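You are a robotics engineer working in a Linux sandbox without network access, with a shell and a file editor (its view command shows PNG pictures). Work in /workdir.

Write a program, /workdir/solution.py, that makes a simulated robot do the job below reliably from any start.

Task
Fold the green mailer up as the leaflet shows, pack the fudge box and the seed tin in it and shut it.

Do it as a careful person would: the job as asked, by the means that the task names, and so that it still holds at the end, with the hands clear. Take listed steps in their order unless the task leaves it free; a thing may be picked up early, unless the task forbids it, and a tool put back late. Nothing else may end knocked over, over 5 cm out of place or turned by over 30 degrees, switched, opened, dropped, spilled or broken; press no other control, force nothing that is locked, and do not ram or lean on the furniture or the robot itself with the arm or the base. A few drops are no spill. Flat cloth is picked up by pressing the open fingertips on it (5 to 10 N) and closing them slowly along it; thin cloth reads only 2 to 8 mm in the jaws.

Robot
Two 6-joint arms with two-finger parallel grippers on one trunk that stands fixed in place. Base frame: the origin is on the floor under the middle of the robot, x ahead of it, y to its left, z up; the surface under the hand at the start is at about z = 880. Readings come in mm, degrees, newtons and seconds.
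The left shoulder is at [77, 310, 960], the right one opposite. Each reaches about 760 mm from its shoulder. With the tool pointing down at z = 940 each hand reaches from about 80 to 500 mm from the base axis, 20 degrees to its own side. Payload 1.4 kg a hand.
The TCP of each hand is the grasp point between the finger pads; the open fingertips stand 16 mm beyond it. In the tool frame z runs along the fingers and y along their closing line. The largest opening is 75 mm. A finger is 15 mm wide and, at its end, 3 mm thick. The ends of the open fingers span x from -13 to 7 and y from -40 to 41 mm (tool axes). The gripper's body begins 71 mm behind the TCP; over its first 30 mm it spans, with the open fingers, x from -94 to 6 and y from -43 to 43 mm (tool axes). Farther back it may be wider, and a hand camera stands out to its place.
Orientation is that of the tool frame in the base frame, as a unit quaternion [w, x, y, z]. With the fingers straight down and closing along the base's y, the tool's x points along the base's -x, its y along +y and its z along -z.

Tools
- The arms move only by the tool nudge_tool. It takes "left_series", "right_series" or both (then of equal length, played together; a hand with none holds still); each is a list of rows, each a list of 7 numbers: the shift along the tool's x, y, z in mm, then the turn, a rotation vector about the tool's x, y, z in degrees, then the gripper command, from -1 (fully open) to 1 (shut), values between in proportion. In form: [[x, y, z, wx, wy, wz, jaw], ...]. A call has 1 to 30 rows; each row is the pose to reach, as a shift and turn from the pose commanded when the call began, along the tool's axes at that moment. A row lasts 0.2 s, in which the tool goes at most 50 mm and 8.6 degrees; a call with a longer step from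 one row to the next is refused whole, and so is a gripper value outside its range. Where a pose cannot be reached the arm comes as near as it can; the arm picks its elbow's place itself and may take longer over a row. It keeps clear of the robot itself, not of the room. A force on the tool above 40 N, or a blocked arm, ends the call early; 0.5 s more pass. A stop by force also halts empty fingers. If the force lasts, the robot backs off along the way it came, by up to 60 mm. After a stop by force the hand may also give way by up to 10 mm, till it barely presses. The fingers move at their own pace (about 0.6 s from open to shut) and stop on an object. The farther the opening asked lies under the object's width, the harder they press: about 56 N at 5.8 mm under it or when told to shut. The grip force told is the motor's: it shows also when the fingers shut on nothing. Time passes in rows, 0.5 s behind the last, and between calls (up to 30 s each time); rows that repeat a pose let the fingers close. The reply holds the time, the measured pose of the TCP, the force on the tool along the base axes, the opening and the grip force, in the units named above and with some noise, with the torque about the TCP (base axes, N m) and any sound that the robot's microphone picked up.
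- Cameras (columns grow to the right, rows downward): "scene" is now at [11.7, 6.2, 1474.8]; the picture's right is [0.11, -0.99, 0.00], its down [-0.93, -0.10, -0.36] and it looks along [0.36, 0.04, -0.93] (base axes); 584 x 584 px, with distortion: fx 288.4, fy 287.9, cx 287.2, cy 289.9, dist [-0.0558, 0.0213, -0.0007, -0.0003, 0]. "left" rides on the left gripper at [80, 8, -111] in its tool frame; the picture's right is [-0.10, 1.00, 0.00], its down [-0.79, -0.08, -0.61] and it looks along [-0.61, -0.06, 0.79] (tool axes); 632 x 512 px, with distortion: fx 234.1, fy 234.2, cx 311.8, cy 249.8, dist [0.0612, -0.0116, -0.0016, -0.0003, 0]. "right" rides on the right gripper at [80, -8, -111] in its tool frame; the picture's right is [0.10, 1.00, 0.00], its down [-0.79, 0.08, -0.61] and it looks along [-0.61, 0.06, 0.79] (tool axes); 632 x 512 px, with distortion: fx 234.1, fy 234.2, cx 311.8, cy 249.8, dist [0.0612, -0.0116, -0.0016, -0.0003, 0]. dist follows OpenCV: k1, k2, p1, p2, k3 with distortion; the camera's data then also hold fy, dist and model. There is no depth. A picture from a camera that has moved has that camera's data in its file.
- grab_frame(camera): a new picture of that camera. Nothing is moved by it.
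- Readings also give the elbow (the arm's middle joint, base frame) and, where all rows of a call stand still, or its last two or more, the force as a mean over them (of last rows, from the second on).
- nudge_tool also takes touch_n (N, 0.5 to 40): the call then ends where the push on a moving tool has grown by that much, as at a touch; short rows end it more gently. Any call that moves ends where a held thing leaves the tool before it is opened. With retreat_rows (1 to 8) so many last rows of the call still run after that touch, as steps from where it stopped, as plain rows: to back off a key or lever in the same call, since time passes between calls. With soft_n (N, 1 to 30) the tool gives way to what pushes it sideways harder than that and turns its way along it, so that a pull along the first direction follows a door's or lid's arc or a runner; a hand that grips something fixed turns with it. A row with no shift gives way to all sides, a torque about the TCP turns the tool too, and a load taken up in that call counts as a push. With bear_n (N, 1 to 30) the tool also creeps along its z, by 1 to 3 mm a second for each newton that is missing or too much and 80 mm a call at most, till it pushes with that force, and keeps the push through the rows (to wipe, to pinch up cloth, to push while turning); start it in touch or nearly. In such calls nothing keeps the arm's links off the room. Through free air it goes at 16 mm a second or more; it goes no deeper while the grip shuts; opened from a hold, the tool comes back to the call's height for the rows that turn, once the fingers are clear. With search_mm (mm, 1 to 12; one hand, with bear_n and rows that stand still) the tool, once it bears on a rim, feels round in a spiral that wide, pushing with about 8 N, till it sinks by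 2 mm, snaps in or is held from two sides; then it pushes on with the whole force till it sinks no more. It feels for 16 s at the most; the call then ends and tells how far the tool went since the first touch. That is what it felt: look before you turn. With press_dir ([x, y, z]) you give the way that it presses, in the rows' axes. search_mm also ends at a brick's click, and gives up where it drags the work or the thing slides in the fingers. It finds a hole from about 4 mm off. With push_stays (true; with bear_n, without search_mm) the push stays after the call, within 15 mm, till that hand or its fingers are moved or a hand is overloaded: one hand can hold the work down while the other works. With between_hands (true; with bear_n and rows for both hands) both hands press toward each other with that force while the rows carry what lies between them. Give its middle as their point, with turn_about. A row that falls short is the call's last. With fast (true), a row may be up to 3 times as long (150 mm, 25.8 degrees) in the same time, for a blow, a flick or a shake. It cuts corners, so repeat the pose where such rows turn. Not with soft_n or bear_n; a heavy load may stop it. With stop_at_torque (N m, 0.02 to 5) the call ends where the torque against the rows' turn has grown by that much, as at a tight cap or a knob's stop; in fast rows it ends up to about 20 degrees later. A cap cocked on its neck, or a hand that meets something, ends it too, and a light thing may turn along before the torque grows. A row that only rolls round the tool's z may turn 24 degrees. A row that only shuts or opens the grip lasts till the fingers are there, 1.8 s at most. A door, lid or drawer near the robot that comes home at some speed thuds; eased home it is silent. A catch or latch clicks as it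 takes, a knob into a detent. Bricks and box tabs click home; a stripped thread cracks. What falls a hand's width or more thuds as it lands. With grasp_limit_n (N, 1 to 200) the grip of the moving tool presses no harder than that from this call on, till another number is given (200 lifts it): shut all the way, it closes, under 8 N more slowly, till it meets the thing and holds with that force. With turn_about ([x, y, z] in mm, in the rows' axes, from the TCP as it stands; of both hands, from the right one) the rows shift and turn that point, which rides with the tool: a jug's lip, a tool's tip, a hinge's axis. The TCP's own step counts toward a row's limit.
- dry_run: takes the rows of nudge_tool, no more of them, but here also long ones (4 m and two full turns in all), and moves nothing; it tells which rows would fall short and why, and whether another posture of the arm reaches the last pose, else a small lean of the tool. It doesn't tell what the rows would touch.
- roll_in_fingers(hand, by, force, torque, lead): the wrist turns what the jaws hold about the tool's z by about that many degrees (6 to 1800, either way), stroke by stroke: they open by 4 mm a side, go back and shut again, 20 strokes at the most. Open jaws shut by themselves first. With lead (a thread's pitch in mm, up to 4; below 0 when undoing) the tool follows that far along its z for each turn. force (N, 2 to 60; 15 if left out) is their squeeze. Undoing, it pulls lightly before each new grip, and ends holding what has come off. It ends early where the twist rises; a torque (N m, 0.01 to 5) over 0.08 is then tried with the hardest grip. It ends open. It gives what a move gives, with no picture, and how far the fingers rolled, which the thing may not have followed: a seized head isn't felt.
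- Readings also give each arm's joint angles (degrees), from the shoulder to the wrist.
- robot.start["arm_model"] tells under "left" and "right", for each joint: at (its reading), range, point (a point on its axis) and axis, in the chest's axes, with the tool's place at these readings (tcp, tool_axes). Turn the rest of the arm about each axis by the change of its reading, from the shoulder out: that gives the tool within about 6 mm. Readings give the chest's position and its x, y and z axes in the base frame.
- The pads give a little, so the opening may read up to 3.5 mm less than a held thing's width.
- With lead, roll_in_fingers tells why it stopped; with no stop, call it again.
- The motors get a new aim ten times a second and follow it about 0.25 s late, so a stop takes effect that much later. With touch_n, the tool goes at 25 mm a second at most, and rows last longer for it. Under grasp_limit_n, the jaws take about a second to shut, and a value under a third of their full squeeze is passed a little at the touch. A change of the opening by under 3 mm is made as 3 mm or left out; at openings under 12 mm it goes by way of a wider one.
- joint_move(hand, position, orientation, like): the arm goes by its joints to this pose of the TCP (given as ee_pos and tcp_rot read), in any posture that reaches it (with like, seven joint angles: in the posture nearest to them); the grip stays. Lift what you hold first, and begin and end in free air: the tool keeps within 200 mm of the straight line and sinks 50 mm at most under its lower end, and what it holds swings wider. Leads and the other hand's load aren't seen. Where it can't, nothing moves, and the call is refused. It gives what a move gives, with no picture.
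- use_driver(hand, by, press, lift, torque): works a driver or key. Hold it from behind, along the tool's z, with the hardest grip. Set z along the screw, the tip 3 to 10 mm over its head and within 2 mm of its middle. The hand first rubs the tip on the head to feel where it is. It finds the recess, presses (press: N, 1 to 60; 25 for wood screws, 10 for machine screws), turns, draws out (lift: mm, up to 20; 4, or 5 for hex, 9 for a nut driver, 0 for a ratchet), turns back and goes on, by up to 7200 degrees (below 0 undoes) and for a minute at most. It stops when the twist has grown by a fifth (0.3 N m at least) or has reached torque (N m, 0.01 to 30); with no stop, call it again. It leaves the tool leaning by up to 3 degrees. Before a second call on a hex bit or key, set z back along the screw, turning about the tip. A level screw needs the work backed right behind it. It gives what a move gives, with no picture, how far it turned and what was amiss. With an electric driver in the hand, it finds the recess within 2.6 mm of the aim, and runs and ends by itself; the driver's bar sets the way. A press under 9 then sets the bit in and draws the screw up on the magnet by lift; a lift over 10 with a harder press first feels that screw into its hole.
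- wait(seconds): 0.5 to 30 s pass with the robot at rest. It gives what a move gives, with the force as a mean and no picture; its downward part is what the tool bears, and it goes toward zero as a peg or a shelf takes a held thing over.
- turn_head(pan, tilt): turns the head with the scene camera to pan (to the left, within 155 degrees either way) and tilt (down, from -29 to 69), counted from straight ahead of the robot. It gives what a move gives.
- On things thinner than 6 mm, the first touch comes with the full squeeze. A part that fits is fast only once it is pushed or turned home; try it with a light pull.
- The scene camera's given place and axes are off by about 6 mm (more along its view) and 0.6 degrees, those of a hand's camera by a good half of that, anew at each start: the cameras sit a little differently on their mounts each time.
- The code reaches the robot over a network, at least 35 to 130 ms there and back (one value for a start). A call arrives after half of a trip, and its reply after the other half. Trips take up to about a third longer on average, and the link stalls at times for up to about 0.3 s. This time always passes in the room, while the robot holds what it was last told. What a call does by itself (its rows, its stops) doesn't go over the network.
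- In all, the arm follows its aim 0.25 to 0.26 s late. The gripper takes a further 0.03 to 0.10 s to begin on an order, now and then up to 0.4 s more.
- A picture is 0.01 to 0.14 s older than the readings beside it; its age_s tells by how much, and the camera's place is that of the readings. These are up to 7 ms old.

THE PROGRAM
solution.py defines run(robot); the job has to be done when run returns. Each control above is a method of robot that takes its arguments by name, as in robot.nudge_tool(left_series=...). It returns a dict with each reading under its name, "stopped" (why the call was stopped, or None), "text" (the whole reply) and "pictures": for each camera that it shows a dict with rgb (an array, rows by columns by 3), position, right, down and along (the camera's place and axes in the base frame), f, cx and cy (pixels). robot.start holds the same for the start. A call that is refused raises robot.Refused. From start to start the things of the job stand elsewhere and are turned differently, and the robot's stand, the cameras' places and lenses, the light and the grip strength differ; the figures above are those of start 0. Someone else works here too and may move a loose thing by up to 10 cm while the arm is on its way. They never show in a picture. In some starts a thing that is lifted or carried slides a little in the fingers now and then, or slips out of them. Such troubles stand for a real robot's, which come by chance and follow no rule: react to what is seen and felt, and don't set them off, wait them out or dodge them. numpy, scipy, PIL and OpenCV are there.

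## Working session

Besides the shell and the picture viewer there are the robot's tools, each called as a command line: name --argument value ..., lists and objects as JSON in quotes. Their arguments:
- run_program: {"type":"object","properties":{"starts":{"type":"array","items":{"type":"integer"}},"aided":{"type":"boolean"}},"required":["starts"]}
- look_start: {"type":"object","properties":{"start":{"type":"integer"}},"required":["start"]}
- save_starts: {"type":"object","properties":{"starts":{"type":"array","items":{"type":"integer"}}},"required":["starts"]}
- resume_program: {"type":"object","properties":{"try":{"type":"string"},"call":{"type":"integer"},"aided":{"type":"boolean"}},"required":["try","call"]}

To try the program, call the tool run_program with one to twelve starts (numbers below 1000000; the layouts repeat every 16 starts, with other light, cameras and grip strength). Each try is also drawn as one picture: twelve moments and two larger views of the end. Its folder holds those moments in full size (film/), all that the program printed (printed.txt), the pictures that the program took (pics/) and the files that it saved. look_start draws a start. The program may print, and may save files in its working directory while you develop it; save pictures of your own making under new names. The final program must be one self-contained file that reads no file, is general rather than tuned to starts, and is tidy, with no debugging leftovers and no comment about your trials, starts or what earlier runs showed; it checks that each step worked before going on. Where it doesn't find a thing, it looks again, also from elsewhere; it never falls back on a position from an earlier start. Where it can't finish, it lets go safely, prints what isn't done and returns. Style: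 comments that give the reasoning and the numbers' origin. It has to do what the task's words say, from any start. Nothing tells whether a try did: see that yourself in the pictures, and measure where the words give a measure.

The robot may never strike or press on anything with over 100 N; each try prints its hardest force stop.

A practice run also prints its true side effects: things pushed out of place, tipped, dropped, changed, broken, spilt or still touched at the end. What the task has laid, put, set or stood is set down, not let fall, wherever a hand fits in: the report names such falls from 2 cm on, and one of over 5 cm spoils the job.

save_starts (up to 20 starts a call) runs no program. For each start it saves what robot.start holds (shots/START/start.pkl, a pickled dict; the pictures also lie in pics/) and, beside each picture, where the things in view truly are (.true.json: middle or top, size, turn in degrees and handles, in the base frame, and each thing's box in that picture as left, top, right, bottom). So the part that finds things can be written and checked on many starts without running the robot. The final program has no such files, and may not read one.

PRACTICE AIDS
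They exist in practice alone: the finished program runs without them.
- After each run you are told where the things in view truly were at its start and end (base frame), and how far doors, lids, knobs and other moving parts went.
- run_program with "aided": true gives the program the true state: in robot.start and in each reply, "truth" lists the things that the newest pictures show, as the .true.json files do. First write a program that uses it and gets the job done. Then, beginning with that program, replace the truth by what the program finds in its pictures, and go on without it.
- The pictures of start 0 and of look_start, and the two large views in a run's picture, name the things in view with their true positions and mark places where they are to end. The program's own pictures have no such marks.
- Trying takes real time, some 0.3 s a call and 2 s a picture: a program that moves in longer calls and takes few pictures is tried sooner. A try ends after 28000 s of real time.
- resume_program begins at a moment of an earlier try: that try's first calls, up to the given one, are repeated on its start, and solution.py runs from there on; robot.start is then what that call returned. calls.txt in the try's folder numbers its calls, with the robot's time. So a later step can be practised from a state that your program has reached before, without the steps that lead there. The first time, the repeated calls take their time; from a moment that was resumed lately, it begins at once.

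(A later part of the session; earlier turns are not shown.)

```bash
cd /workdir; ls; ls dev dev/old; wc -l src/*.py; cat src/f_job.py
```

```text
dev
pics
runs
shots
solution.py
src
start0
v
dev:
c1.pkl
c2.pkl
c5.pkl
c6.pkl
c7.pkl
camlib.py
clear.py
core.py
ed.py
fake.py
fing.py
fit0.py
fit1.py
fviews.pkl
g1.py
g2.py
g3.py
g4.py
geo.py
k1.pkl
k1.py
k2.py
kin.py
lab.py
lg
mk.py
mont.py
mot.py
o1.py
o10.py
o11.pkl
o11.py
o12.py
o13.py
o14.pkl
o14.py
o15.py
o16.py
o2.py
o3.pkl
o3.py
o4.py
o5.py
o6.py
o7.py
o8.py
o9.py
off.py
old
opt.py
plan.py
plan_views.py
probe1.py
probe2.py
setup.py
steps.py
stiff.py
tips.py
top.py
vis.py
wrap.py
x1.py
x2.py

dev/old:
c1.py
c2.py
c3.py
c4.py
c5.py
c6.py
c7.py
c8.py
c9.py
e1.py
e10.py
e11.py
e12.py
e13.py
e14.py
e15.py
e16.py
e17.py
e18.py
e19.py
e2.py
e20.py
e21.py
e22.py
e23.py
e24.py
e25.py
e26.py
e27.py
e28.py
e29.py
e3.py
e30.py
e31.py
e32.py
e33.py
e34.py
e35.py
e36.py
e37.py
e4.py
e5.py
e6.py
e7.py
e8.py
e9.py
mk.py
p1.py
p10.py
p11.py
p12.py
p13.py
p14.py
p2.py
p3.py
p4.py
p5.py
p6.py
p7.py
p8.py
p9.py
t1.py
t2.py
t3.py
t4.py
t5.py
t6.py
t7.py
  112 src/a_geometry.py
  155 src/b_arm.py
  101 src/c_mailer.py
  287 src/d_vision.py
  186 src/e_motion.py
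  705 src/f_job.py
 1546 total
# --------------------------------------------------------------------------------------- job

class Packer(Body):
    """The job. Every step begins and ends with both hands free."""

    def __init__(self, robot):
        super().__init__(robot)
        self.seen = {}  # the folds as last seen; self.box has them as they should be by now
        self.table = None

    # ----------------------------------------------------------------------- looking and checking

    def aim(self, *arguments, **options):
        return self.box.aim(*arguments, **options)

    def fold(self, name):
        return self.box.folds.get(name, 0)

    def expect(self, folds):
        self.box = self.box.bent(folds)

    def look(self):
        views = [self.view()] + [self.view(arm) for arm in self.arms]
        expected = {name: self.fold(name) for name in PANELS
                    if self.fold(name) != self.seen.get(name, 0)}
        self.box = track(views, Box(self.box.pose, self.seen), expected)
        self.seen = self.box.folds

    def approach(self, stand_offs):
        """Travel to aims near the mailer (by arm, as functions, since the mailer may be moved
        meanwhile) and look, until the hands stand where they should."""
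        for _ in range(3):
            for arm, aim in stand_offs.items():
                self.travel(arm, aim())
            self.look()
            if all(apart(arm.aim.pose, aim().pose)[0] < 15 for arm, aim in stand_offs.items()):
                return
        raise Trouble('the mailer does not lie still')

    def park(self, arm):
        """Out of the scene camera's way, beside the table's middle."""
        spot = [300, 480, 970] if arm is self.left else [270, -380, 980]
        self.travel(arm, Aim(pose(turn(V, 180), spot), OPEN))

    def watch(self, arm):
        """Point the hand at the mailer from its side, where the camera sees walls and lid edge-on.
        Of the postures that do so, the nearest one is best."""
        site = Box(level(*self.box.pose[:3, 3], -90), {})
        postures = [leaning(*lean, azimuth) for lean in ((58, 0), (58, 30), (45, 30))
                    for azimuth in (0, -40, 190)]
        aims = [site.aim(arm, (0, 30, 50) - 235 * axes[:, 2], axes, OPEN) for axes in postures]
        aims.sort(key=lambda aim: abs(arm.solve(aim.pose)[0][5] - arm.solve(arm.aim.pose)[0][5]) // 60)
        self.travel(arm, self.choose(aims, lambda aim: [{arm: aim}]))

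    def step(self, what, action, done):
        """Do an action, stand back and look, and repeat it if it has not worked."""
        for _ in range(3):
            if done():
                return
            try:
                action()
            except (Trouble, self.robot.Refused) as trouble:
                print(f'{what}: {trouble}')
                for arm in self.arms:
                    self.release(arm)
            for arm in self.arms:
                self.watch(arm)
            self.look()
        if not done():
            raise Trouble('it did not work in three goes')

    # ------------------------------------------------------------------------------- getting ready

    def find_blank(self):
        """The flat blank by the scene camera as it is read, turning the head if need be."""
        for pan in (None, 10, 50, -30):
            if pan is not None:
                self.robot.turn_head(pan=pan, tilt=65)
            view = self.picture('scene')
            rough = search_box(view, self.box, 400, np.arange(-180, 180, 5), cell=8)[1]
            score, blank = search_box(view, rough, 20, np.arange(-4, 5), cell=3)
            if score > 0.6:
                return view, blank
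        raise Trouble('the mailer is not to be seen')

    def viewpoints(self, arm):
        """Five postures like those of the work, as unlike each other as can be, from which the
        hand's camera sees a good part of the blank past the fingers."""
        rng = np.random.default_rng(0)
        site, cloud = Box(level(*self.box.pose[:3, 3], -90), {}), self.box.cloud()
        aims = []
        for _ in range(400):
            aim = site.aim(arm, rng.uniform([-40, -90, 75], [200, 90, 150]),
                           leaning(*rng.uniform([0, -15, -200], [60, 40, 20])), OPEN)
            x, y, z = apply(inv(aim.pose @ arm.mount), cloud).T
            visible = (np.abs(x) < 1.25 * z) & (y > -z) & (y < 0.4 * np.abs(x) - 0.1 * z)
            if visible.mean() > 0.45 and self.ease({arm: aim}) > 20:
                aims.append(aim)
        if len(aims) < 5:
            raise Trouble(f'the mailer lies out of reach of the {arm.name} hand')
        angles = np.array([arm.solve(aim.pose)[0] for aim in aims])
        angles /= angles.std(0)
        chosen = [np.linalg.norm(angles - angles.mean(0), axis=1).argmin()]
        while len(chosen) < 5:
            chosen.append(np.linalg.norm(angles[:, None] - angles[chosen], axis=2).min(1).argmax())
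        return [aims[k] for k in sorted(chosen, key=lambda k: angles[k, 5])]

    def get_ready(self):
        """Calibrate arms and cameras on the flat blank, which must lie still meanwhile."""
        for arm in self.arms:
            self.park(arm)
        _, blank = self.find_blank()
        for _ in range(3):
            self.box, shots = blank, {arm: [] for arm in self.arms}
            for arm in self.arms:
                for aim in self.viewpoints(arm):
                    self.travel(arm, aim)
                    shots[arm].append(self.picture(arm.name))
                self.park(arm)
            scene, blank = self.find_blank()
            if (apart(blank.pose, self.box.pose) < [6, 2.5]).all():
                break
        else:
            raise Trouble('the mailer does not lie still')
        self.box = calibrate(shots, blank)
        for arm in self.arms:
            arm.aim = Aim(arm.true_pose(arm.command), OPEN)
        read = scene.pose
        fit_box([scene], self.box, (0, 0, 0), {}, (6, 0.6), (14, 10, 6, 4, 3, 3))
        self.scene_error = inv(read) @ scene.pose
        self.table = Table(scene, self.box)

    # ---------------------------------------------------------------------------- moving the mailer

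    def pinch(self, arm, grip):
        """Close the open jaws on card; empty they would read 0, on one layer they read 2."""
        self.move({arm: [grip.opened(arm.aim.gap), grip.opened(0)]}, step=25, hold=2)
        if self.width(arm) < 0.8:
            raise Trouble(f'the {arm.name} hand has missed the card')

    def feel_table(self, arm, aim):
        """How far below an aim the fingertip meets the table. It is felt for in small steps,
        because along its fingers the arm is stiff (up to 8 N per mm)."""
        felt = []
        for drop in range(-4, 11, 2):
            self.move({arm: [aim.moved(shift(-drop * Z))]})
            felt.append(np.array([self.lag(arm)[2], self.reply[arm.name + '_force'][2]]))
            if (felt[-1] - felt[0] > [1.5, 6]).any():
                return drop - felt[-1][0]
        raise Trouble(f'the {arm.name} hand does not meet the table')

    def free_site(self, x, y):
        """The place nearest to x, y, with the lid pointing away from the robot, to which the
        mailer can be slid without meeting anything or leaving the table."""
        cloud = Box(np.eye(4), self.box.folds).cloud()
        cloud = cloud[cloud[:, 2] < 50]  # the rest passes over the goods
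        handle = shift([75, -68, 0])  # where it is held

        def room(site, share):
            at = between(self.box.pose @ handle, site @ handle, share) @ inv(handle)
            return self.table.room(apply(at, cloud))

        now = min(room(self.box.pose, 0) - 2, 4)
        changes = product(range(-50, 51, 10), range(-40, 141, 10), range(-20, 21, 5))
        for dx, dy, angle in sorted(changes, key=lambda d: np.linalg.norm(np.multiply(d, (2.5, 1, 12)))):
            site = level(x + dx, y + dy, self.box.pose[2, 3], angle - 90)
            if room(site, 1) > 9 and min(room(site, s) for s in np.arange(0.1, 1, 0.1)) >= now:
                return site
        raise Trouble('there is no room on the table')

    def push_blank(self):
        """Nearer than x = 220 the shoulder plate keeps the hands from the blank's front edge. So
        push the side that is farther out by its edge, till that half of the front is clear."""
        def shortfall(arm):
            return 226 - apply(self.box.pose, (-85 * arm.side, -131, 0))[0]

        def at_edge(posture, travel, drop=0, force=0):
            return self.aim(arm, (205, travel - 68, 2 - drop), leaning(*posture), 0, force * V)

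        arm = min(self.arms, key=shortfall)
        for _ in range(4):
            if shortfall(arm) < 7:
                return
            # At these leans the wrist stands over the fingertip, which slides without jamming.
            how = self.choose([(14, 0, 180), (-14, 0, 0), (0, -14, 90)],
                              lambda how: [{arm: at_edge(how, -9, -45)}])
            self.approach({arm: lambda: at_edge(how, -9, -45)})
            drop = self.feel_table(arm, at_edge(how, -9))
            # The blank turns as it goes, so the front moves only 0.6 times as far as the finger.
            travel = min(shortfall(arm) / 0.6, 45)
            self.move({arm: [at_edge(how, travel, drop + 1, 1.5)]}, step=8, hold=1)
            self.move({arm: [at_edge(how, travel - 12, -5), at_edge(how, travel - 12, -45)]})
            self.look()

    def hold_front(self, arm, site=None, reach=75):
        """Pinch the front wall reach mm from its middle, slide the mailer to the site if one is
        given, and hold it down. Returns the aim of that grip."""
        def grip(box, option):
            point = apply(folded('base', box.folds), (option[0], -68, 30))
            return box.aim(arm, point, leaning(option[1], 3, option[2]))

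        boxes = [self.box] if site is None else [self.box, Box(site, {})]
        option = self.choose(product((reach, 35), (28, 40, 15), (180, 0)),
                             lambda option: [{arm: grip(box, option)} for box in boxes])
        self.approach({arm: lambda: grip(self.box, option).withdrawn(66).opened(40)})
        self.pinch(arm, grip(self.box, option))
        self.expect({'base': 0})
        if site is not None:
            self.box = Box(site, self.box.folds)
            self.move({arm: [grip(self.box, option).moved(shift(2 * Z))]}, step=16, swing=5)
        self.move({arm: [grip(self.box, option).pressing(-6 * Z)]})
        return grip(self.box, option)

    def slide(self, x, y):
        """Bring the mailer to a workplace, unless it lies there already."""
        site = self.free_site(x, y)
        if (apart(self.box.pose, site) > [15, 5]).any():
            self.hold_front(self.right, site)
            self.release(self.right)
            self.expect({'base': self.seen.get('base', 0)})

    def tilted(self, arm, grip, roll, pitch):
        """A grip turned so that it rolls the mailer over the base's edge on this hand's side.
        The weight hangs behind a grip on the front wall; pitch bends that wall to bear it."""
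        motion = about([-108 * arm.side, 0, 0], V, -roll * arm.side) @ about([0, -66.5, 1.5], U, pitch)
        return grip.moved(shift(Z) @ self.box.pose @ motion @ inv(self.box.pose))

    def push(self, arm, name, folds, point, axes, force=0):
        """The aim of shut fingers behind a point of a panel, with the creases at these angles."""
        frame = folded(name, {**self.box.folds, **folds})
        return self.aim(arm, apply(frame, (*point, CARD / 2 - 7)), axes, 0, force * frame[:3, 2])

    def press_base(self, arm, u, v, axes, force=24):
        """Shut fingers on the base, which then holds some 10 N sideways by friction."""
        return self.aim(arm, (u, v, CARD + 2), axes, 0, -force * Z)

    # ---------------------------------------------------------------------------- front and back

    def on_one_finger(self, arm, point, side, gap, posture, pitch, force):
        """The aim that stands the near (side 1) or far (-1) finger on a point."""
        lean, azimuth, yaw = posture
        jaws = turn(Z, yaw) @ turn(U, pitch)
        # The finger is 15 mm wide, so it stands on a corner when it leans.
        return self.aim(arm, point + side * gap / 2 * jaws[:, 1] + 7 * sind(lean) * Z,
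                        jaws @ leaning(lean, 0, azimuth), gap, force)

    def raise_front(self):
        """No finger gets under flat card, but a pad pressed against the cut edge lifts it by
        friction. That is too weak for the front crease, 65 mm away, and enough for the back one,
        198 mm away. So the other hand holds the back wall down while all before it is lifted. The
        bend that stays keeps the edge in the air, and the finger takes it again, lower down. Now
        the holding hand steps over onto the base, and the front wall can be pushed over."""
        def on_arc(how, angle, force=10, off=0, drop=0, hinge=-66.5):
            arm, u, posture, pitch, _ = how
            # From 40 degrees on, the edge slides up the pad and the tip gets behind the wall.
            radius = np.interp(angle, [40, 80], [131 + hinge, 53])
            point = np.array([u, hinge - radius * cosd(angle) - off, radius * sind(angle) - drop])
            toward = np.array([0, sind(max(angle, 90)), cosd(max(angle, 90))])
            # Yawed by 3 degrees, the finger meets the edge with its lowest corner.
            return self.on_one_finger(
                arm, point, 1, np.interp(angle, [33, 68], [OPEN, 22]), (*posture, 3),
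                np.interp(angle, [50, 150], [pitch, 25]), force * toward)

        def hold(how, pitch, gap=46, against=0):
            # Nearly in line with the push, or that would spin the blank round the holding finger.
            arm, u, *_, (lean, yaw) = how
            point = np.array([40 - u, 86 - gap * (pitch > 0), CARD - 1.5])
< truncated lines 418-564 >
... 70, 0) / 4,
                            force=(-sind(angle), cosd(angle)))
               for angle in (12 + height / 3, 28, 42, 56, 70, 85, 98)]
        self.expect({f'{arm.name} outer wall': 90, f'{arm.name} wall top': 28,
                     f'{arm.name} inner wall': 15})
        self.move({arm: arc, holder: [self.tilted(holder, grip, 0, pitch).pressing(-8 * Z)]}, step=30)
        self.move({arm: [self.astride_side(arm, (73, 100), (118, 56), (-1.5, -1))],
                   holder: [self.tilted(holder, grip, 0, -0.4 * pitch).pressing(-5 * Z)]}, step=12)

    def roll_over(self, arm):
        """The outer finger backs the wall, the inner one rolls its top over the ears. Squeezed at
        its foot, the inner wall's tabs click into the slots of the base."""
        self.expect({f'{arm.name} {name}': angle for name, angle in (
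            ('front ear', 90), ('back ear', 90), ('wall top', 81), ('inner wall', 99))})
        self.expect({'front': 89.5, 'back': 89.5})
        self.move({arm: [self.astride_side(arm, (58, 76), (111, 43), (0, -2)),
                         self.astride_side(arm, (55, 58), (111, 33), (0, -2))]}, step=16)
        self.move({arm: [self.astride_side(arm, (57, 38), (111, 22), (0, -1)),
                         self.astride_side(arm, (72, 17), (111, 13), (0, 0))]}, step=16)
        for u in (102, 103, 104):
            self.move({arm: [self.at_side(arm, u - 3, 10, -2, 30)]}, step=16, hold=1)
            self.move({arm: [self.at_side(arm, u, 10, 0)]}, hold=3)
            # Outer wall, ear and inner wall lie within 9.5 mm once the tabs are over their slots.
            if self.width(arm) < 12:
                break
        self.move({arm: [self.at_side(arm, 105, 11, 0)] * 2
                   + [self.at_side(arm, 105, 9, 0, force=(0, -11))]}, step=6, hold=1, grasp_limit_n=7)
        self.move({arm: [self.at_side(arm, 105, 8, 0, 30), self.at_side(arm, 105, 25, 0, 30)]},
                  step=10, hold=1, grasp_limit_n=200)

    def side_locked(self, arm):
        angles = [self.fold(f'{arm.name} {name}') for name in ('outer wall', 'wall top', 'inner wall')]
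        return angles[0] > 82 and sum(angles) > 255

    def lock_right_side(self):
        """The back wall still leans out and holds its ear too high for the side to roll over it.
        So the left hand pulls it upright by the other ear."""
        left, right = self.left, self.right

        def on_ear(wall):
            frame = folded('right back ear', {'back': wall, 'right back ear': self.fold('left back ear')})
            return self.aim(left, apply(frame, (149, 110.5, CARD / 2)),
                            frame[:3, :3] @ turn(Z, -38) @ turn(U, 90))

        self.raise_side(right, self.hold_front(left), 11.5, 10, 30)
        self.release(left)
        self.approach({left: lambda: on_ear(self.fold('back')).withdrawn(55).opened(35)})
        self.pinch(left, on_ear(self.fold('back')))
        self.move({left: [on_ear(90), on_ear(91).pressing(-6 * Z)]}, step=8, swing=5, hold=1)
        self.expect({'back': 90})
        self.look()
        self.roll_over(right)
        self.release(right)
        self.release(left, 35)

    def hold_right_side(self):
        right = self.right
        self.approach({right: lambda: self.at_side(right, 105, 25, 0, 40).withdrawn(65)})
        grip = self.at_side(right, 105, 25, 0)
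        self.pinch(right, grip)
        self.move({right: [grip.pressing(-6 * Z)]})
        return grip

    def lock_left_side(self):
        grip = self.hold_right_side()
        if not self.ears_in(self.left):
            self.fold_ears(self.left)
        self.raise_side(self.left, grip, 8, 0, 6)
        self.look()
        self.roll_over(self.left)
        self.release(self.left)
        # Packing and shutting need the mailer midway between the arms.
        self.watch(self.left)
        site = self.free_site(385, 55)
        grip = grip.moved(site @ inv(self.box.pose))
        self.box = Box(site, self.box.folds)
        self.move({self.right: [grip.moved(shift(3 * Z)), grip]}, step=15, swing=5, hold=1)
        self.release(self.right)

    # -------------------------------------------------------------------------------------- goods

    def find(self, name):
        """Look for a good with the scene camera: with the arms aside, and with the head turned."""
        near = level(430, -50, self.box.pose[2, 3] + BOARD + GOODS[name][2] / 2, 0)
        for pan in (None, None, -30, 10):
            good = find_good(self.view(), name, near, 380)
            if good is not None:
                return good
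            for arm in self.arms:
                self.park(arm)
            if pan is not None:
                self.robot.turn_head(pan=pan, tilt=65)
        raise Trouble(f'the {name} is not to be seen')

    def pack(self, name, u):
        """Take a good by its long sides and set it down u mm to the right of the base's middle.
        There the hand must lean 28 degrees away from the open lid. If it cannot take the good at
        that slant, the good touches down with one end and swivels level in the light grip."""
        def grip(arm, slant, angle):
            foot = good @ level(0, 0, -GOODS[name][2] / 2, angle)
            return Box(foot, {}).aim(arm, (0, 0, 5), leaning(0, slant, -90), OPEN)

        def stances(how):
            return [{how[0]: aim} for aim in (grip(*how), grip(*how).withdrawn(55, 30))]

        def place():
            return self.aim(arm, (-arm.side * u, 2, CARD + 5), leaning(0, max(how[1], 28), -90))

        def check_grip():
            if self.width(arm) < GOODS[name][1] - 7:
                raise Trouble(f'the {name} is not in the hand')

        self.park(self.right)
        good = self.find(name)
        for _ in range(4):
            how = self.choose(product(self.arms[::-1], (28, 40, 14, 0), (90, -90)), stances)
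            arm = how[0]
            if arm is self.left:
                self.park(self.right)
            self.travel(arm, grip(*how).withdrawn(55, 30))
            before, good = good, find_good(self.view(arm), name, good, 120)
            if good is None:
                self.park(arm)
                good = self.find(name)
            elif (apart(before, good) < [15, 20]).all():
                break
        else:
            raise Trouble(f'the {name} does not lie still')
        self.move({arm: [grip(*how).withdrawn(0, 30), grip(*how)]}, step=25, hold=1)
        # 9 N carry it safely and leave the light carton whole.
        self.move({arm: [arm.aim.opened(0)]}, grasp_limit_n=9)
        check_grip()
        self.move({arm: [arm.aim.withdrawn(0, 65)]}, step=25)
        load = [(x, 0, 12 - x * sind(how[1]), 32) for x in (-30, 0, 30)]
        self.travel(arm, place().withdrawn(0, 100), load)
        check_grip()
        self.look()
        self.move({arm: [place().withdrawn(0, 90), place().withdrawn(0, 15), place()]}, hold=1)
        self.move({arm: [place().opened(63)] * 2}, grasp_limit_n=200)
        self.move({arm: [place().opened(63).withdrawn(20, 55)]}, step=30)

    def is_packed(self, name):
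        """Whether the scene camera shows the good on the base, clear of walls and wings."""
        near = self.box.pose @ shift((CARD + GOODS[name][2] / 2) * Z)
        good = find_good(self.view(), name, near, 60)
        if good is None:
            return False
        corners = GOODS[name] * [(.5, .5, 0), (-.5, .5, 0), (-.5, -.5, 0), (.5, -.5, 0)]
        return bool((np.abs(apply(inv(near) @ good, corners)[:, :2]) < [88, 72]).all())

    # ---------------------------------------------------------------------------------------- lid

    def on_panel(self, name, folds, u, v, inside=0):
        """A point of the blank, inside mm off the middle of the card, with these folds changed."""
        return apply(folded(name, {**self.box.folds, **folds}), (u, v, CARD / 2 + inside))

    def take_flap(self):
        """The left hand holds the lid by the tuck flap."""
        def grip():
            tilt = self.fold('back') + self.fold('lid') + self.fold('flap') - 90
            return self.aim(self.left, self.on_panel('flap', {}, 60, 286.5),
                            turn(U, tilt) @ leaning(50, 0, 0))

        self.approach({self.left: lambda: grip().withdrawn(60).opened(50)})
        self.pinch(self.left, grip())

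    def fold_flap(self):
        """One left finger pushes the flap over, till the other comes down behind the lid and the
        jaws can squeeze the two together. The right hand, which holds the lid, bears the push."""
        left, right, held = self.left, self.right, self.right.aim

        def jaws(angle, gap, force=0, radius=45):
            tilt = turn(U, self.fold('back') + self.fold('lid') - 90)
            finger = self.on_panel('flap', {'flap': angle}, 45, 261.5 + radius, -3)
            return self.aim(left, finger + gap / 2 * tilt[:, 1], tilt @ leaning(45, 0, 0), gap,
                            -force * (turn(U, angle) @ tilt)[:, 1])

        self.approach({left: lambda: jaws(-20, 55, radius=100)})
        self.expect({'flap': 65})
        self.move({left: [jaws(-20, 55)]})
        for angle, gap in ((10, 55), (50, 55), (90, 55), (108, 50), (122, 40)):
            push = jaws(angle, gap, 5)
            self.move({left: [push], right: [held.pressing(-push.force * [1, 1, 0] * (angle < 90))]})
        self.move({left: [left.aim]}, hold=5)
        self.move({left: [jaws(105, 58), jaws(80, 58), jaws(55, 58), jaws(40, 58, radius=85)]})

    def fold_wing(self, arm):
        """The open jaws come from behind the wing and slide over the lid's edge, which wedges the
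        wing in; shut, they press it flat against the lid. It springs back to about 100 degrees."""
        def fork(u, inside, gap=62):
            axes = turn(U, self.fold('back') + self.fold('lid') - 90) @ leaning(*posture)
            return self.aim(arm, self.on_panel('lid', {}, u, 193.5, inside), axes, gap)

        posture = (75, 0, 180) if arm is self.right else (55, 0, 0)
        self.approach({arm: lambda: fork(180, -48)})
        self.expect({arm.name + ' wing': 170})
        self.move({arm: [fork(140, -48), fork(130, -10), fork(100, 8)]}, step=18)
        self.move({arm: [fork(68, 8)]}, step=12)
        self.move({arm: [fork(68, 2, 0)]}, hold=3)
        return [fork(68, 2)] * 3 + [fork(110, 8), fork(160, 0)]

    def fold_lid_edges(self):
        left, right = self.left, self.right
        self.take_flap()
        right_off = self.fold_wing(right)
        self.release(left)
        left_off = self.fold_wing(left)
        self.move({left: [left.aim]}, hold=15)
        self.expect({'left wing': 100})
        self.move({left: left_off}, step=16)
        self.fold_flap()
        self.expect({'right wing': 100})
        self.move({right: right_off}, step=16)

    def lid_edges_in(self):
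        return min(self.fold('left wing'), self.fold('right wing')) > 86 and self.fold('flap') > 48

    def shut(self):
        """The flap has to be bent past square to get in behind the front wall. So the left hand
        presses the lid half down, takes the corner of lid and flap between its jaws and squeezes
        it while it guides the flap in; a right finger keeps the mailer from sliding away."""
        left, right = self.left, self.right
        flap = self.fold('flap')

        def jaws(pitch):
            return turn(U, pitch) @ leaning(27, 0, 180)

        def one_finger(point, side, pitch, gap, force):
            tip = point + side * gap / 2 * np.array([0, cosd(pitch), sind(pitch)])
            return self.aim(left, tip, jaws(pitch), gap, force)

        def on_corner(lid, off, force=(0, 0, 0)):
            point = self.on_panel('flap', {'lid': lid, 'flap': flap}, 0, 275.5, -1.5) + off * Z
            return one_finger(point, 1, 15 - lid / 4, 68, force)

        def astride(lid, flap, force=0):
            back = self.on_panel('lid', {'lid': lid}, 0, 221.5, -1.5)
            front = self.on_panel('flap', {'lid': lid, 'flap': flap}, 0, 301.5, -1.5)
            return self.aim(left, (back + front) / 2, jaws(lid + flap / 2 - 90),
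                            np.linalg.norm(back - front), force * V)

        def on_lid(lid, pitch, force=0, off=0):
            point = self.on_panel('lid', {'lid': lid}, 0, 221.5, -1.5 - off)
            return one_finger(point, -1, pitch, 50, -force * Z)

        def backstop(force=0, off=0):
            return self.aim(right, (25, 71 + off, 42), leaning(50, -15, -80), 0, -force * V)

        self.approach({left: lambda: on_corner(self.fold('lid'), 25)})
        start = self.fold('lid')
        self.move({left: [on_corner(start, 2, (0, -1, -5))]
                   + [on_corner(lid, 0, (0, -1.5, lid / 10 - 8)) for lid in (8, 16, 25, 37, 50)
                      if lid > start] + [astride(56, flap)]}, step=12)
        self.expect({'lid': 52, 'flap': 72})
        self.approach({right: lambda: backstop(off=24).withdrawn(45)})
        self.move({right: [backstop(off=13), backstop()]})
        for way, force in ([(52, 85)], 2), ([(55, 97), (57, 109)], 4), ([(66, 109)], 4), ([(73, 108)], 3):
            self.move({left: [astride(*angles, force) for angles in way], right: [backstop(force)]},
                      step=12, hold=1)
        self.expect({'lid': 90, 'flap': 90})
        self.move({left: [on_lid(74, 25), on_lid(77, 10), on_lid(84, 0), on_lid(90, -8, 3),
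                          on_lid(91, -8, 10)]}, step=8, hold=6)
        self.move({left: [on_lid(90, -8, off=off) for off in (0, 8, 25, 60)],
                   right: [backstop(off=20), backstop(off=24).withdrawn(45)]}, step=12)

    def steps(self):
        """What is to be done, how, and what shows that it is done."""
        return [
            ('raise the front wall', self.raise_front, lambda: self.fold('front') > 80),
            ('raise the back wall', self.raise_back, lambda: self.fold('back') > 57),
            ('fold the left ears in', self.fold_left_ears, lambda: self.ears_in(self.left)),
            ('fold the right ears in', self.fold_right_ears, lambda: self.ears_in(self.right)),
            ('lock the right side', self.lock_right_side, lambda: self.side_locked(self.right)),
            ('lock the left side', self.lock_left_side, lambda: self.side_locked(self.left)),
            ('pack the fudge box', lambda: self.pack('fudge box', -34),
             lambda: self.is_packed('fudge box')),
            ('pack the seed tin', lambda: self.pack('seed tin', 38),
             lambda: self.is_packed('seed tin')),
            ('fold wings and flap in', self.fold_lid_edges, self.lid_edges_in),
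            ('shut the lid', self.shut, lambda: self.fold('lid') > 86 and self.fold('flap') > 80)]


def run(robot):
    packer = Packer(robot)
    steps = packer.steps()
    try:
        packer.get_ready()
        while steps:
            packer.step(*steps[0])
            steps.pop(0)
    except (Trouble, robot.Refused) as trouble:
        print(f'Stopped: {trouble}. Not done: {"; ".join(step[0] for step in steps)}.')
```

```bash
cd /workdir; sed -n 268,425p src/f_job.py
```

```text
            return self.on_one_finger(self.other(arm), point, np.sign(pitch), gap, (lean, 180, yaw),
                                      pitch, (0, -against, -22))

        def stances(how):
            pairs = [((36,), 8), ((68, 7), 3), ((155,), 3), ((0, 0, 8, 3), -12, 0, 2),
                     ((33, 10, 0, 0, 66.5), -5, 0)]
            return [{how[0]: on_arc(how, *at), self.other(how[0]): hold(how, *held)}
                    for at, *held in pairs]

        def check_edge():
            # Without the card before it, the finger would run some 30 mm past its aim.
            if self.lag(arm) @ self.box.pose[:3, 1] > 20:
                raise Trouble('the finger has slipped off the edge')

        start = self.fold('front')
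        flat = start < 8
        if flat:
            self.push_blank()
        how = self.choose([(arm, u, posture, pitch, held) for pitch, posture, u, arm, held in product(
            (6, 14), [(28, 180), (40, 180), (45, 180), (14, 0)], (40, 85), self.arms[::-1],
            product((40, 45), (0, -10, 20)))], stances)
        arm, holder = how[0], self.other(how[0])
        stand, start = ((-5, 0), 0) if flat else ((8, 46), start)
        self.approach({holder: lambda: hold(how, *stand).withdrawn(0, 45),
                       arm: lambda: on_arc(how, start, 0, off=8, drop=-45)})
        self.expect({'base': 8, 'back': 8, 'front': 85})
        self.move({holder: [hold(how, *stand).withdrawn(0, 3), hold(how, *stand)]})
        # The card is 3 mm thick, so the finger must come along the table, which it feels for.
        drop = self.feel_table(arm, on_arc(how, 0, 0, off=8)) if flat else 0
        self.move({arm: [on_arc(how, start, 0, 8, drop), on_arc(how, start, 0, -4, drop)]}, step=8)
        if flat:
            self.move({arm: [on_arc(how, 0, drop=drop + depth) for depth in (1, 1, 4)],
                       holder: [hold(how, *stand, 4)]}, step=12, hold=1)
            check_edge()
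            self.move({arm: [on_arc(how, angle, drop=drop, hinge=66.5) for angle in range(3, 34, 3)]},
                      hold=6)
            check_edge()
            self.move({arm: [on_arc(how, *at, hinge=66.5) for at in ((22, 7), (12, 3), (10, 0, 9))]
                       + [on_arc(how, 3, 0, 8, drop), on_arc(how, 3, 0, -4, drop)]})
            self.move({arm: [on_arc(how, 3, drop=drop)]}, step=12)
            self.move({holder: [hold(how, -12, gap, 2) for gap in (0, 15, 30, 46)]}, hold=1)
            self.move({holder: [hold(how, 8, against=2)]}, swing=5)
        self.move({arm: [on_arc(how, angle, np.interp(angle, [35, 55], [10, 7]), drop=drop)
                         for angle in np.arange(min(start + 3, 41), 42, 5)]})
        self.move({arm: [on_arc(how, angle, np.interp(angle, [110, 155], [7, 11]))
                         for angle in np.linspace(max(start, 40), 155, 15)[1:]],
                   holder: [hold(how, 3)]}, step=14, hold=20)
        self.move({arm: [on_arc(how, angle, 0) for angle in (140, 120, 100, 85, 70)]
                   + [on_arc(how, 70, 0, drop=-40)]}, step=25)
        self.move({holder: [hold(how, 3).withdrawn(0, 50)]})

    def raise_back(self):
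        """With the base held down by the right hand, the bend in the back crease lifts the lid off
        the table. A left finger goes under its wing and swings lid and back wall over."""
        left, right = self.left, self.right
        under, behind = leaning(45, 45, -60), leaning(52, 30, -30)

        def on_arc(angle, force=1.5, lid=None):
            # The lid's own crease gives by about a tenth of the wall's angle.
            share = min(angle / 40, 1)
            axes = between(pose(under, Z), pose(behind, Z), share)[:3, :3]
            return self.push(left, 'lid', {'back': angle, 'lid': angle / 10 if lid is None else lid},
                             (128 - 28 * share, 210), axes, force)

        def press(u):
            return self.press_base(right, u, -32, leaning(30, 0, -110))

        def entry():
            if start > 20:
                return [on_arc(start - 15, 0, 0).withdrawn(back) for back in (80, 0)]
            return [self.aim(left, tip, under) for tip in ((185, 213, 45), (178, 213, 5), (128, 213, 5))]

        start = self.fold('back')
        self.slide(355, 130)
        # At first the finger would lift the base, so that is held. Later the lid sweeps over the
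        # base, and holding the side panel next to it is enough.
        stages = [(45, 72, 30, 0), (178, 130, 52, 20)][int(start > 25):]
        self.approach({right: lambda: press(stages[0][0]).withdrawn(0, 75), left: lambda: entry()[0]})
        way = entry()[1:]
        self.expect({'base': 0, 'back': 68, 'lid': 3, 'left wing': 20})
        for u, top, rest, hold in stages:
            self.travel(right, press(u).withdrawn(0, 75))
            self.move({right: [press(u).withdrawn(0, 4), press(u)]}, step=25)
            self.move({left: way + [on_arc(angle) for angle in np.linspace(start, top, 9)[1:]]},
                      step=25, hold=hold)
            self.move({left: [on_arc(angle, 0, 3) for angle in np.linspace(top, rest, 5)[1:]]},
                      step=30)
            self.move({right: [press(u).withdrawn(0, 75)]}, step=30)
            start, way = rest, []
        self.move({left: [left.aim.withdrawn(90)]}, step=30)

    # ------------------------------------------------------------------------------ ears and sides

    def ears_in(self, arm):
        return min(self.fold(f'{arm.name} {wall} ear') for wall in ('back', 'front')) > 62

    def fold_ears(self, arm):
        """Sweep the two ears on this hand's side in to 165 degrees, which leaves about 85."""
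        # The mailer lies nearer the left arm, so the wrists need different postures.
        postures = {self.left: [(30, 22, -15), (35, 0, -15)],
                    self.right: [(45, 25, 150), (40, 0, 195)]}[arm]
        back_axes, front_axes = (leaning(*posture) for posture in postures)
        self.approach({arm: lambda: self.aim(arm, (215, 30, 65), back_axes)})
        for wall, sign, axes in (('back', 1, back_axes), ('front', -1, front_axes)):
            def behind(angle, force=0, radius=50):
                name = f'right {wall} ear'
                return self.push(arm, name, {name: angle}, (105 + radius, 86 * sign), axes, force)

            self.expect({f'{arm.name} {wall} ear': 82})
            self.move({arm: [behind(-18, radius=88), behind(-18)]
                       + [behind(angle, 1 + angle / 160) for angle in range(5, 166, 20)]},
                      step=45, swing=8, hold=7)
            self.move({arm: [behind(angle) for angle in (135, 105, 75)]
                       + [self.aim(arm, (190, -20, 45), front_axes)]}, step=45, swing=8)

    def fold_left_ears(self):
        self.hold_front(self.right, self.free_site(390, 130))
        self.fold_ears(self.left)
        self.release(self.right)

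    def fold_right_ears(self):
        self.hold_front(self.left)
        self.fold_ears(self.right)
        self.release(self.left)

    def at_side(self, arm, u, z, lean, gap=0, force=(0, 0)):
        """An aim in the cross-section of a side wall, with the jaws closing in that plane. The
        gripper's body points toward the lid, so it is tilted away from it."""
        return self.aim(arm, (u, -20, z), turn(V, lean) @ leaning(0, 18, -90), gap,
                        (force[0], 0, force[1]))

    def astride_side(self, arm, inner, outer, force):
        """The same, given by the places (u, z) of the two fingertips."""
        du, dz = np.subtract(outer, inner)
        return self.at_side(arm, *np.add(inner, outer) / 2, np.degrees(np.arctan2(-dz, du)),
                            np.hypot(du, dz), force)

    def raise_side(self, arm, grip, roll, pitch, height):
        """The other hand tips the mailer by its grip; a finger goes under the side at this height
        and stands it up, and the jaws take it between them."""
        holder = self.other(arm)
        self.approach({arm: lambda: self.at_side(arm, 268, height + 35, 52)})
        self.move({arm: [self.at_side(arm, 265, height, 52)],
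                   holder: [self.tilted(holder, grip, roll, pitch)]}, step=30, hold=1)
        self.move({arm: [self.at_side(arm, 222, height, 52)]})
        arc = [self.at_side(arm, 108.4 + 112 * cosd(angle) + 4 * sind(angle),
                            1.5 + 112 * sind(angle) - 4 * cosd(angle), 52 - max(angle - 70, 0) / 4,
                            force=(-sind(angle), cosd(angle)))
               for angle in (12 + height / 3, 28, 42, 56, 70, 85, 98)]
        self.expect({f'{arm.name} outer wall': 90, f'{arm.name} wall top': 28,
                     f'{arm.name} inner wall': 15})
        self.move({arm: arc, holder: [self.tilted(holder, grip, 0, pitch).pressing(-8 * Z)]}, step=30)
        self.move({arm: [self.astride_side(arm, (73, 100), (118, 56), (-1.5, -1))],
                   holder: [self.tilted(holder, grip, 0, -0.4 * pitch).pressing(-5 * Z)]}, step=12)

    def roll_over(self, arm):
        """The outer finger backs the wall, the inner one rolls its top over the ears. Squeezed at
        its foot, the inner wall's tabs click into the slots of the base."""
```

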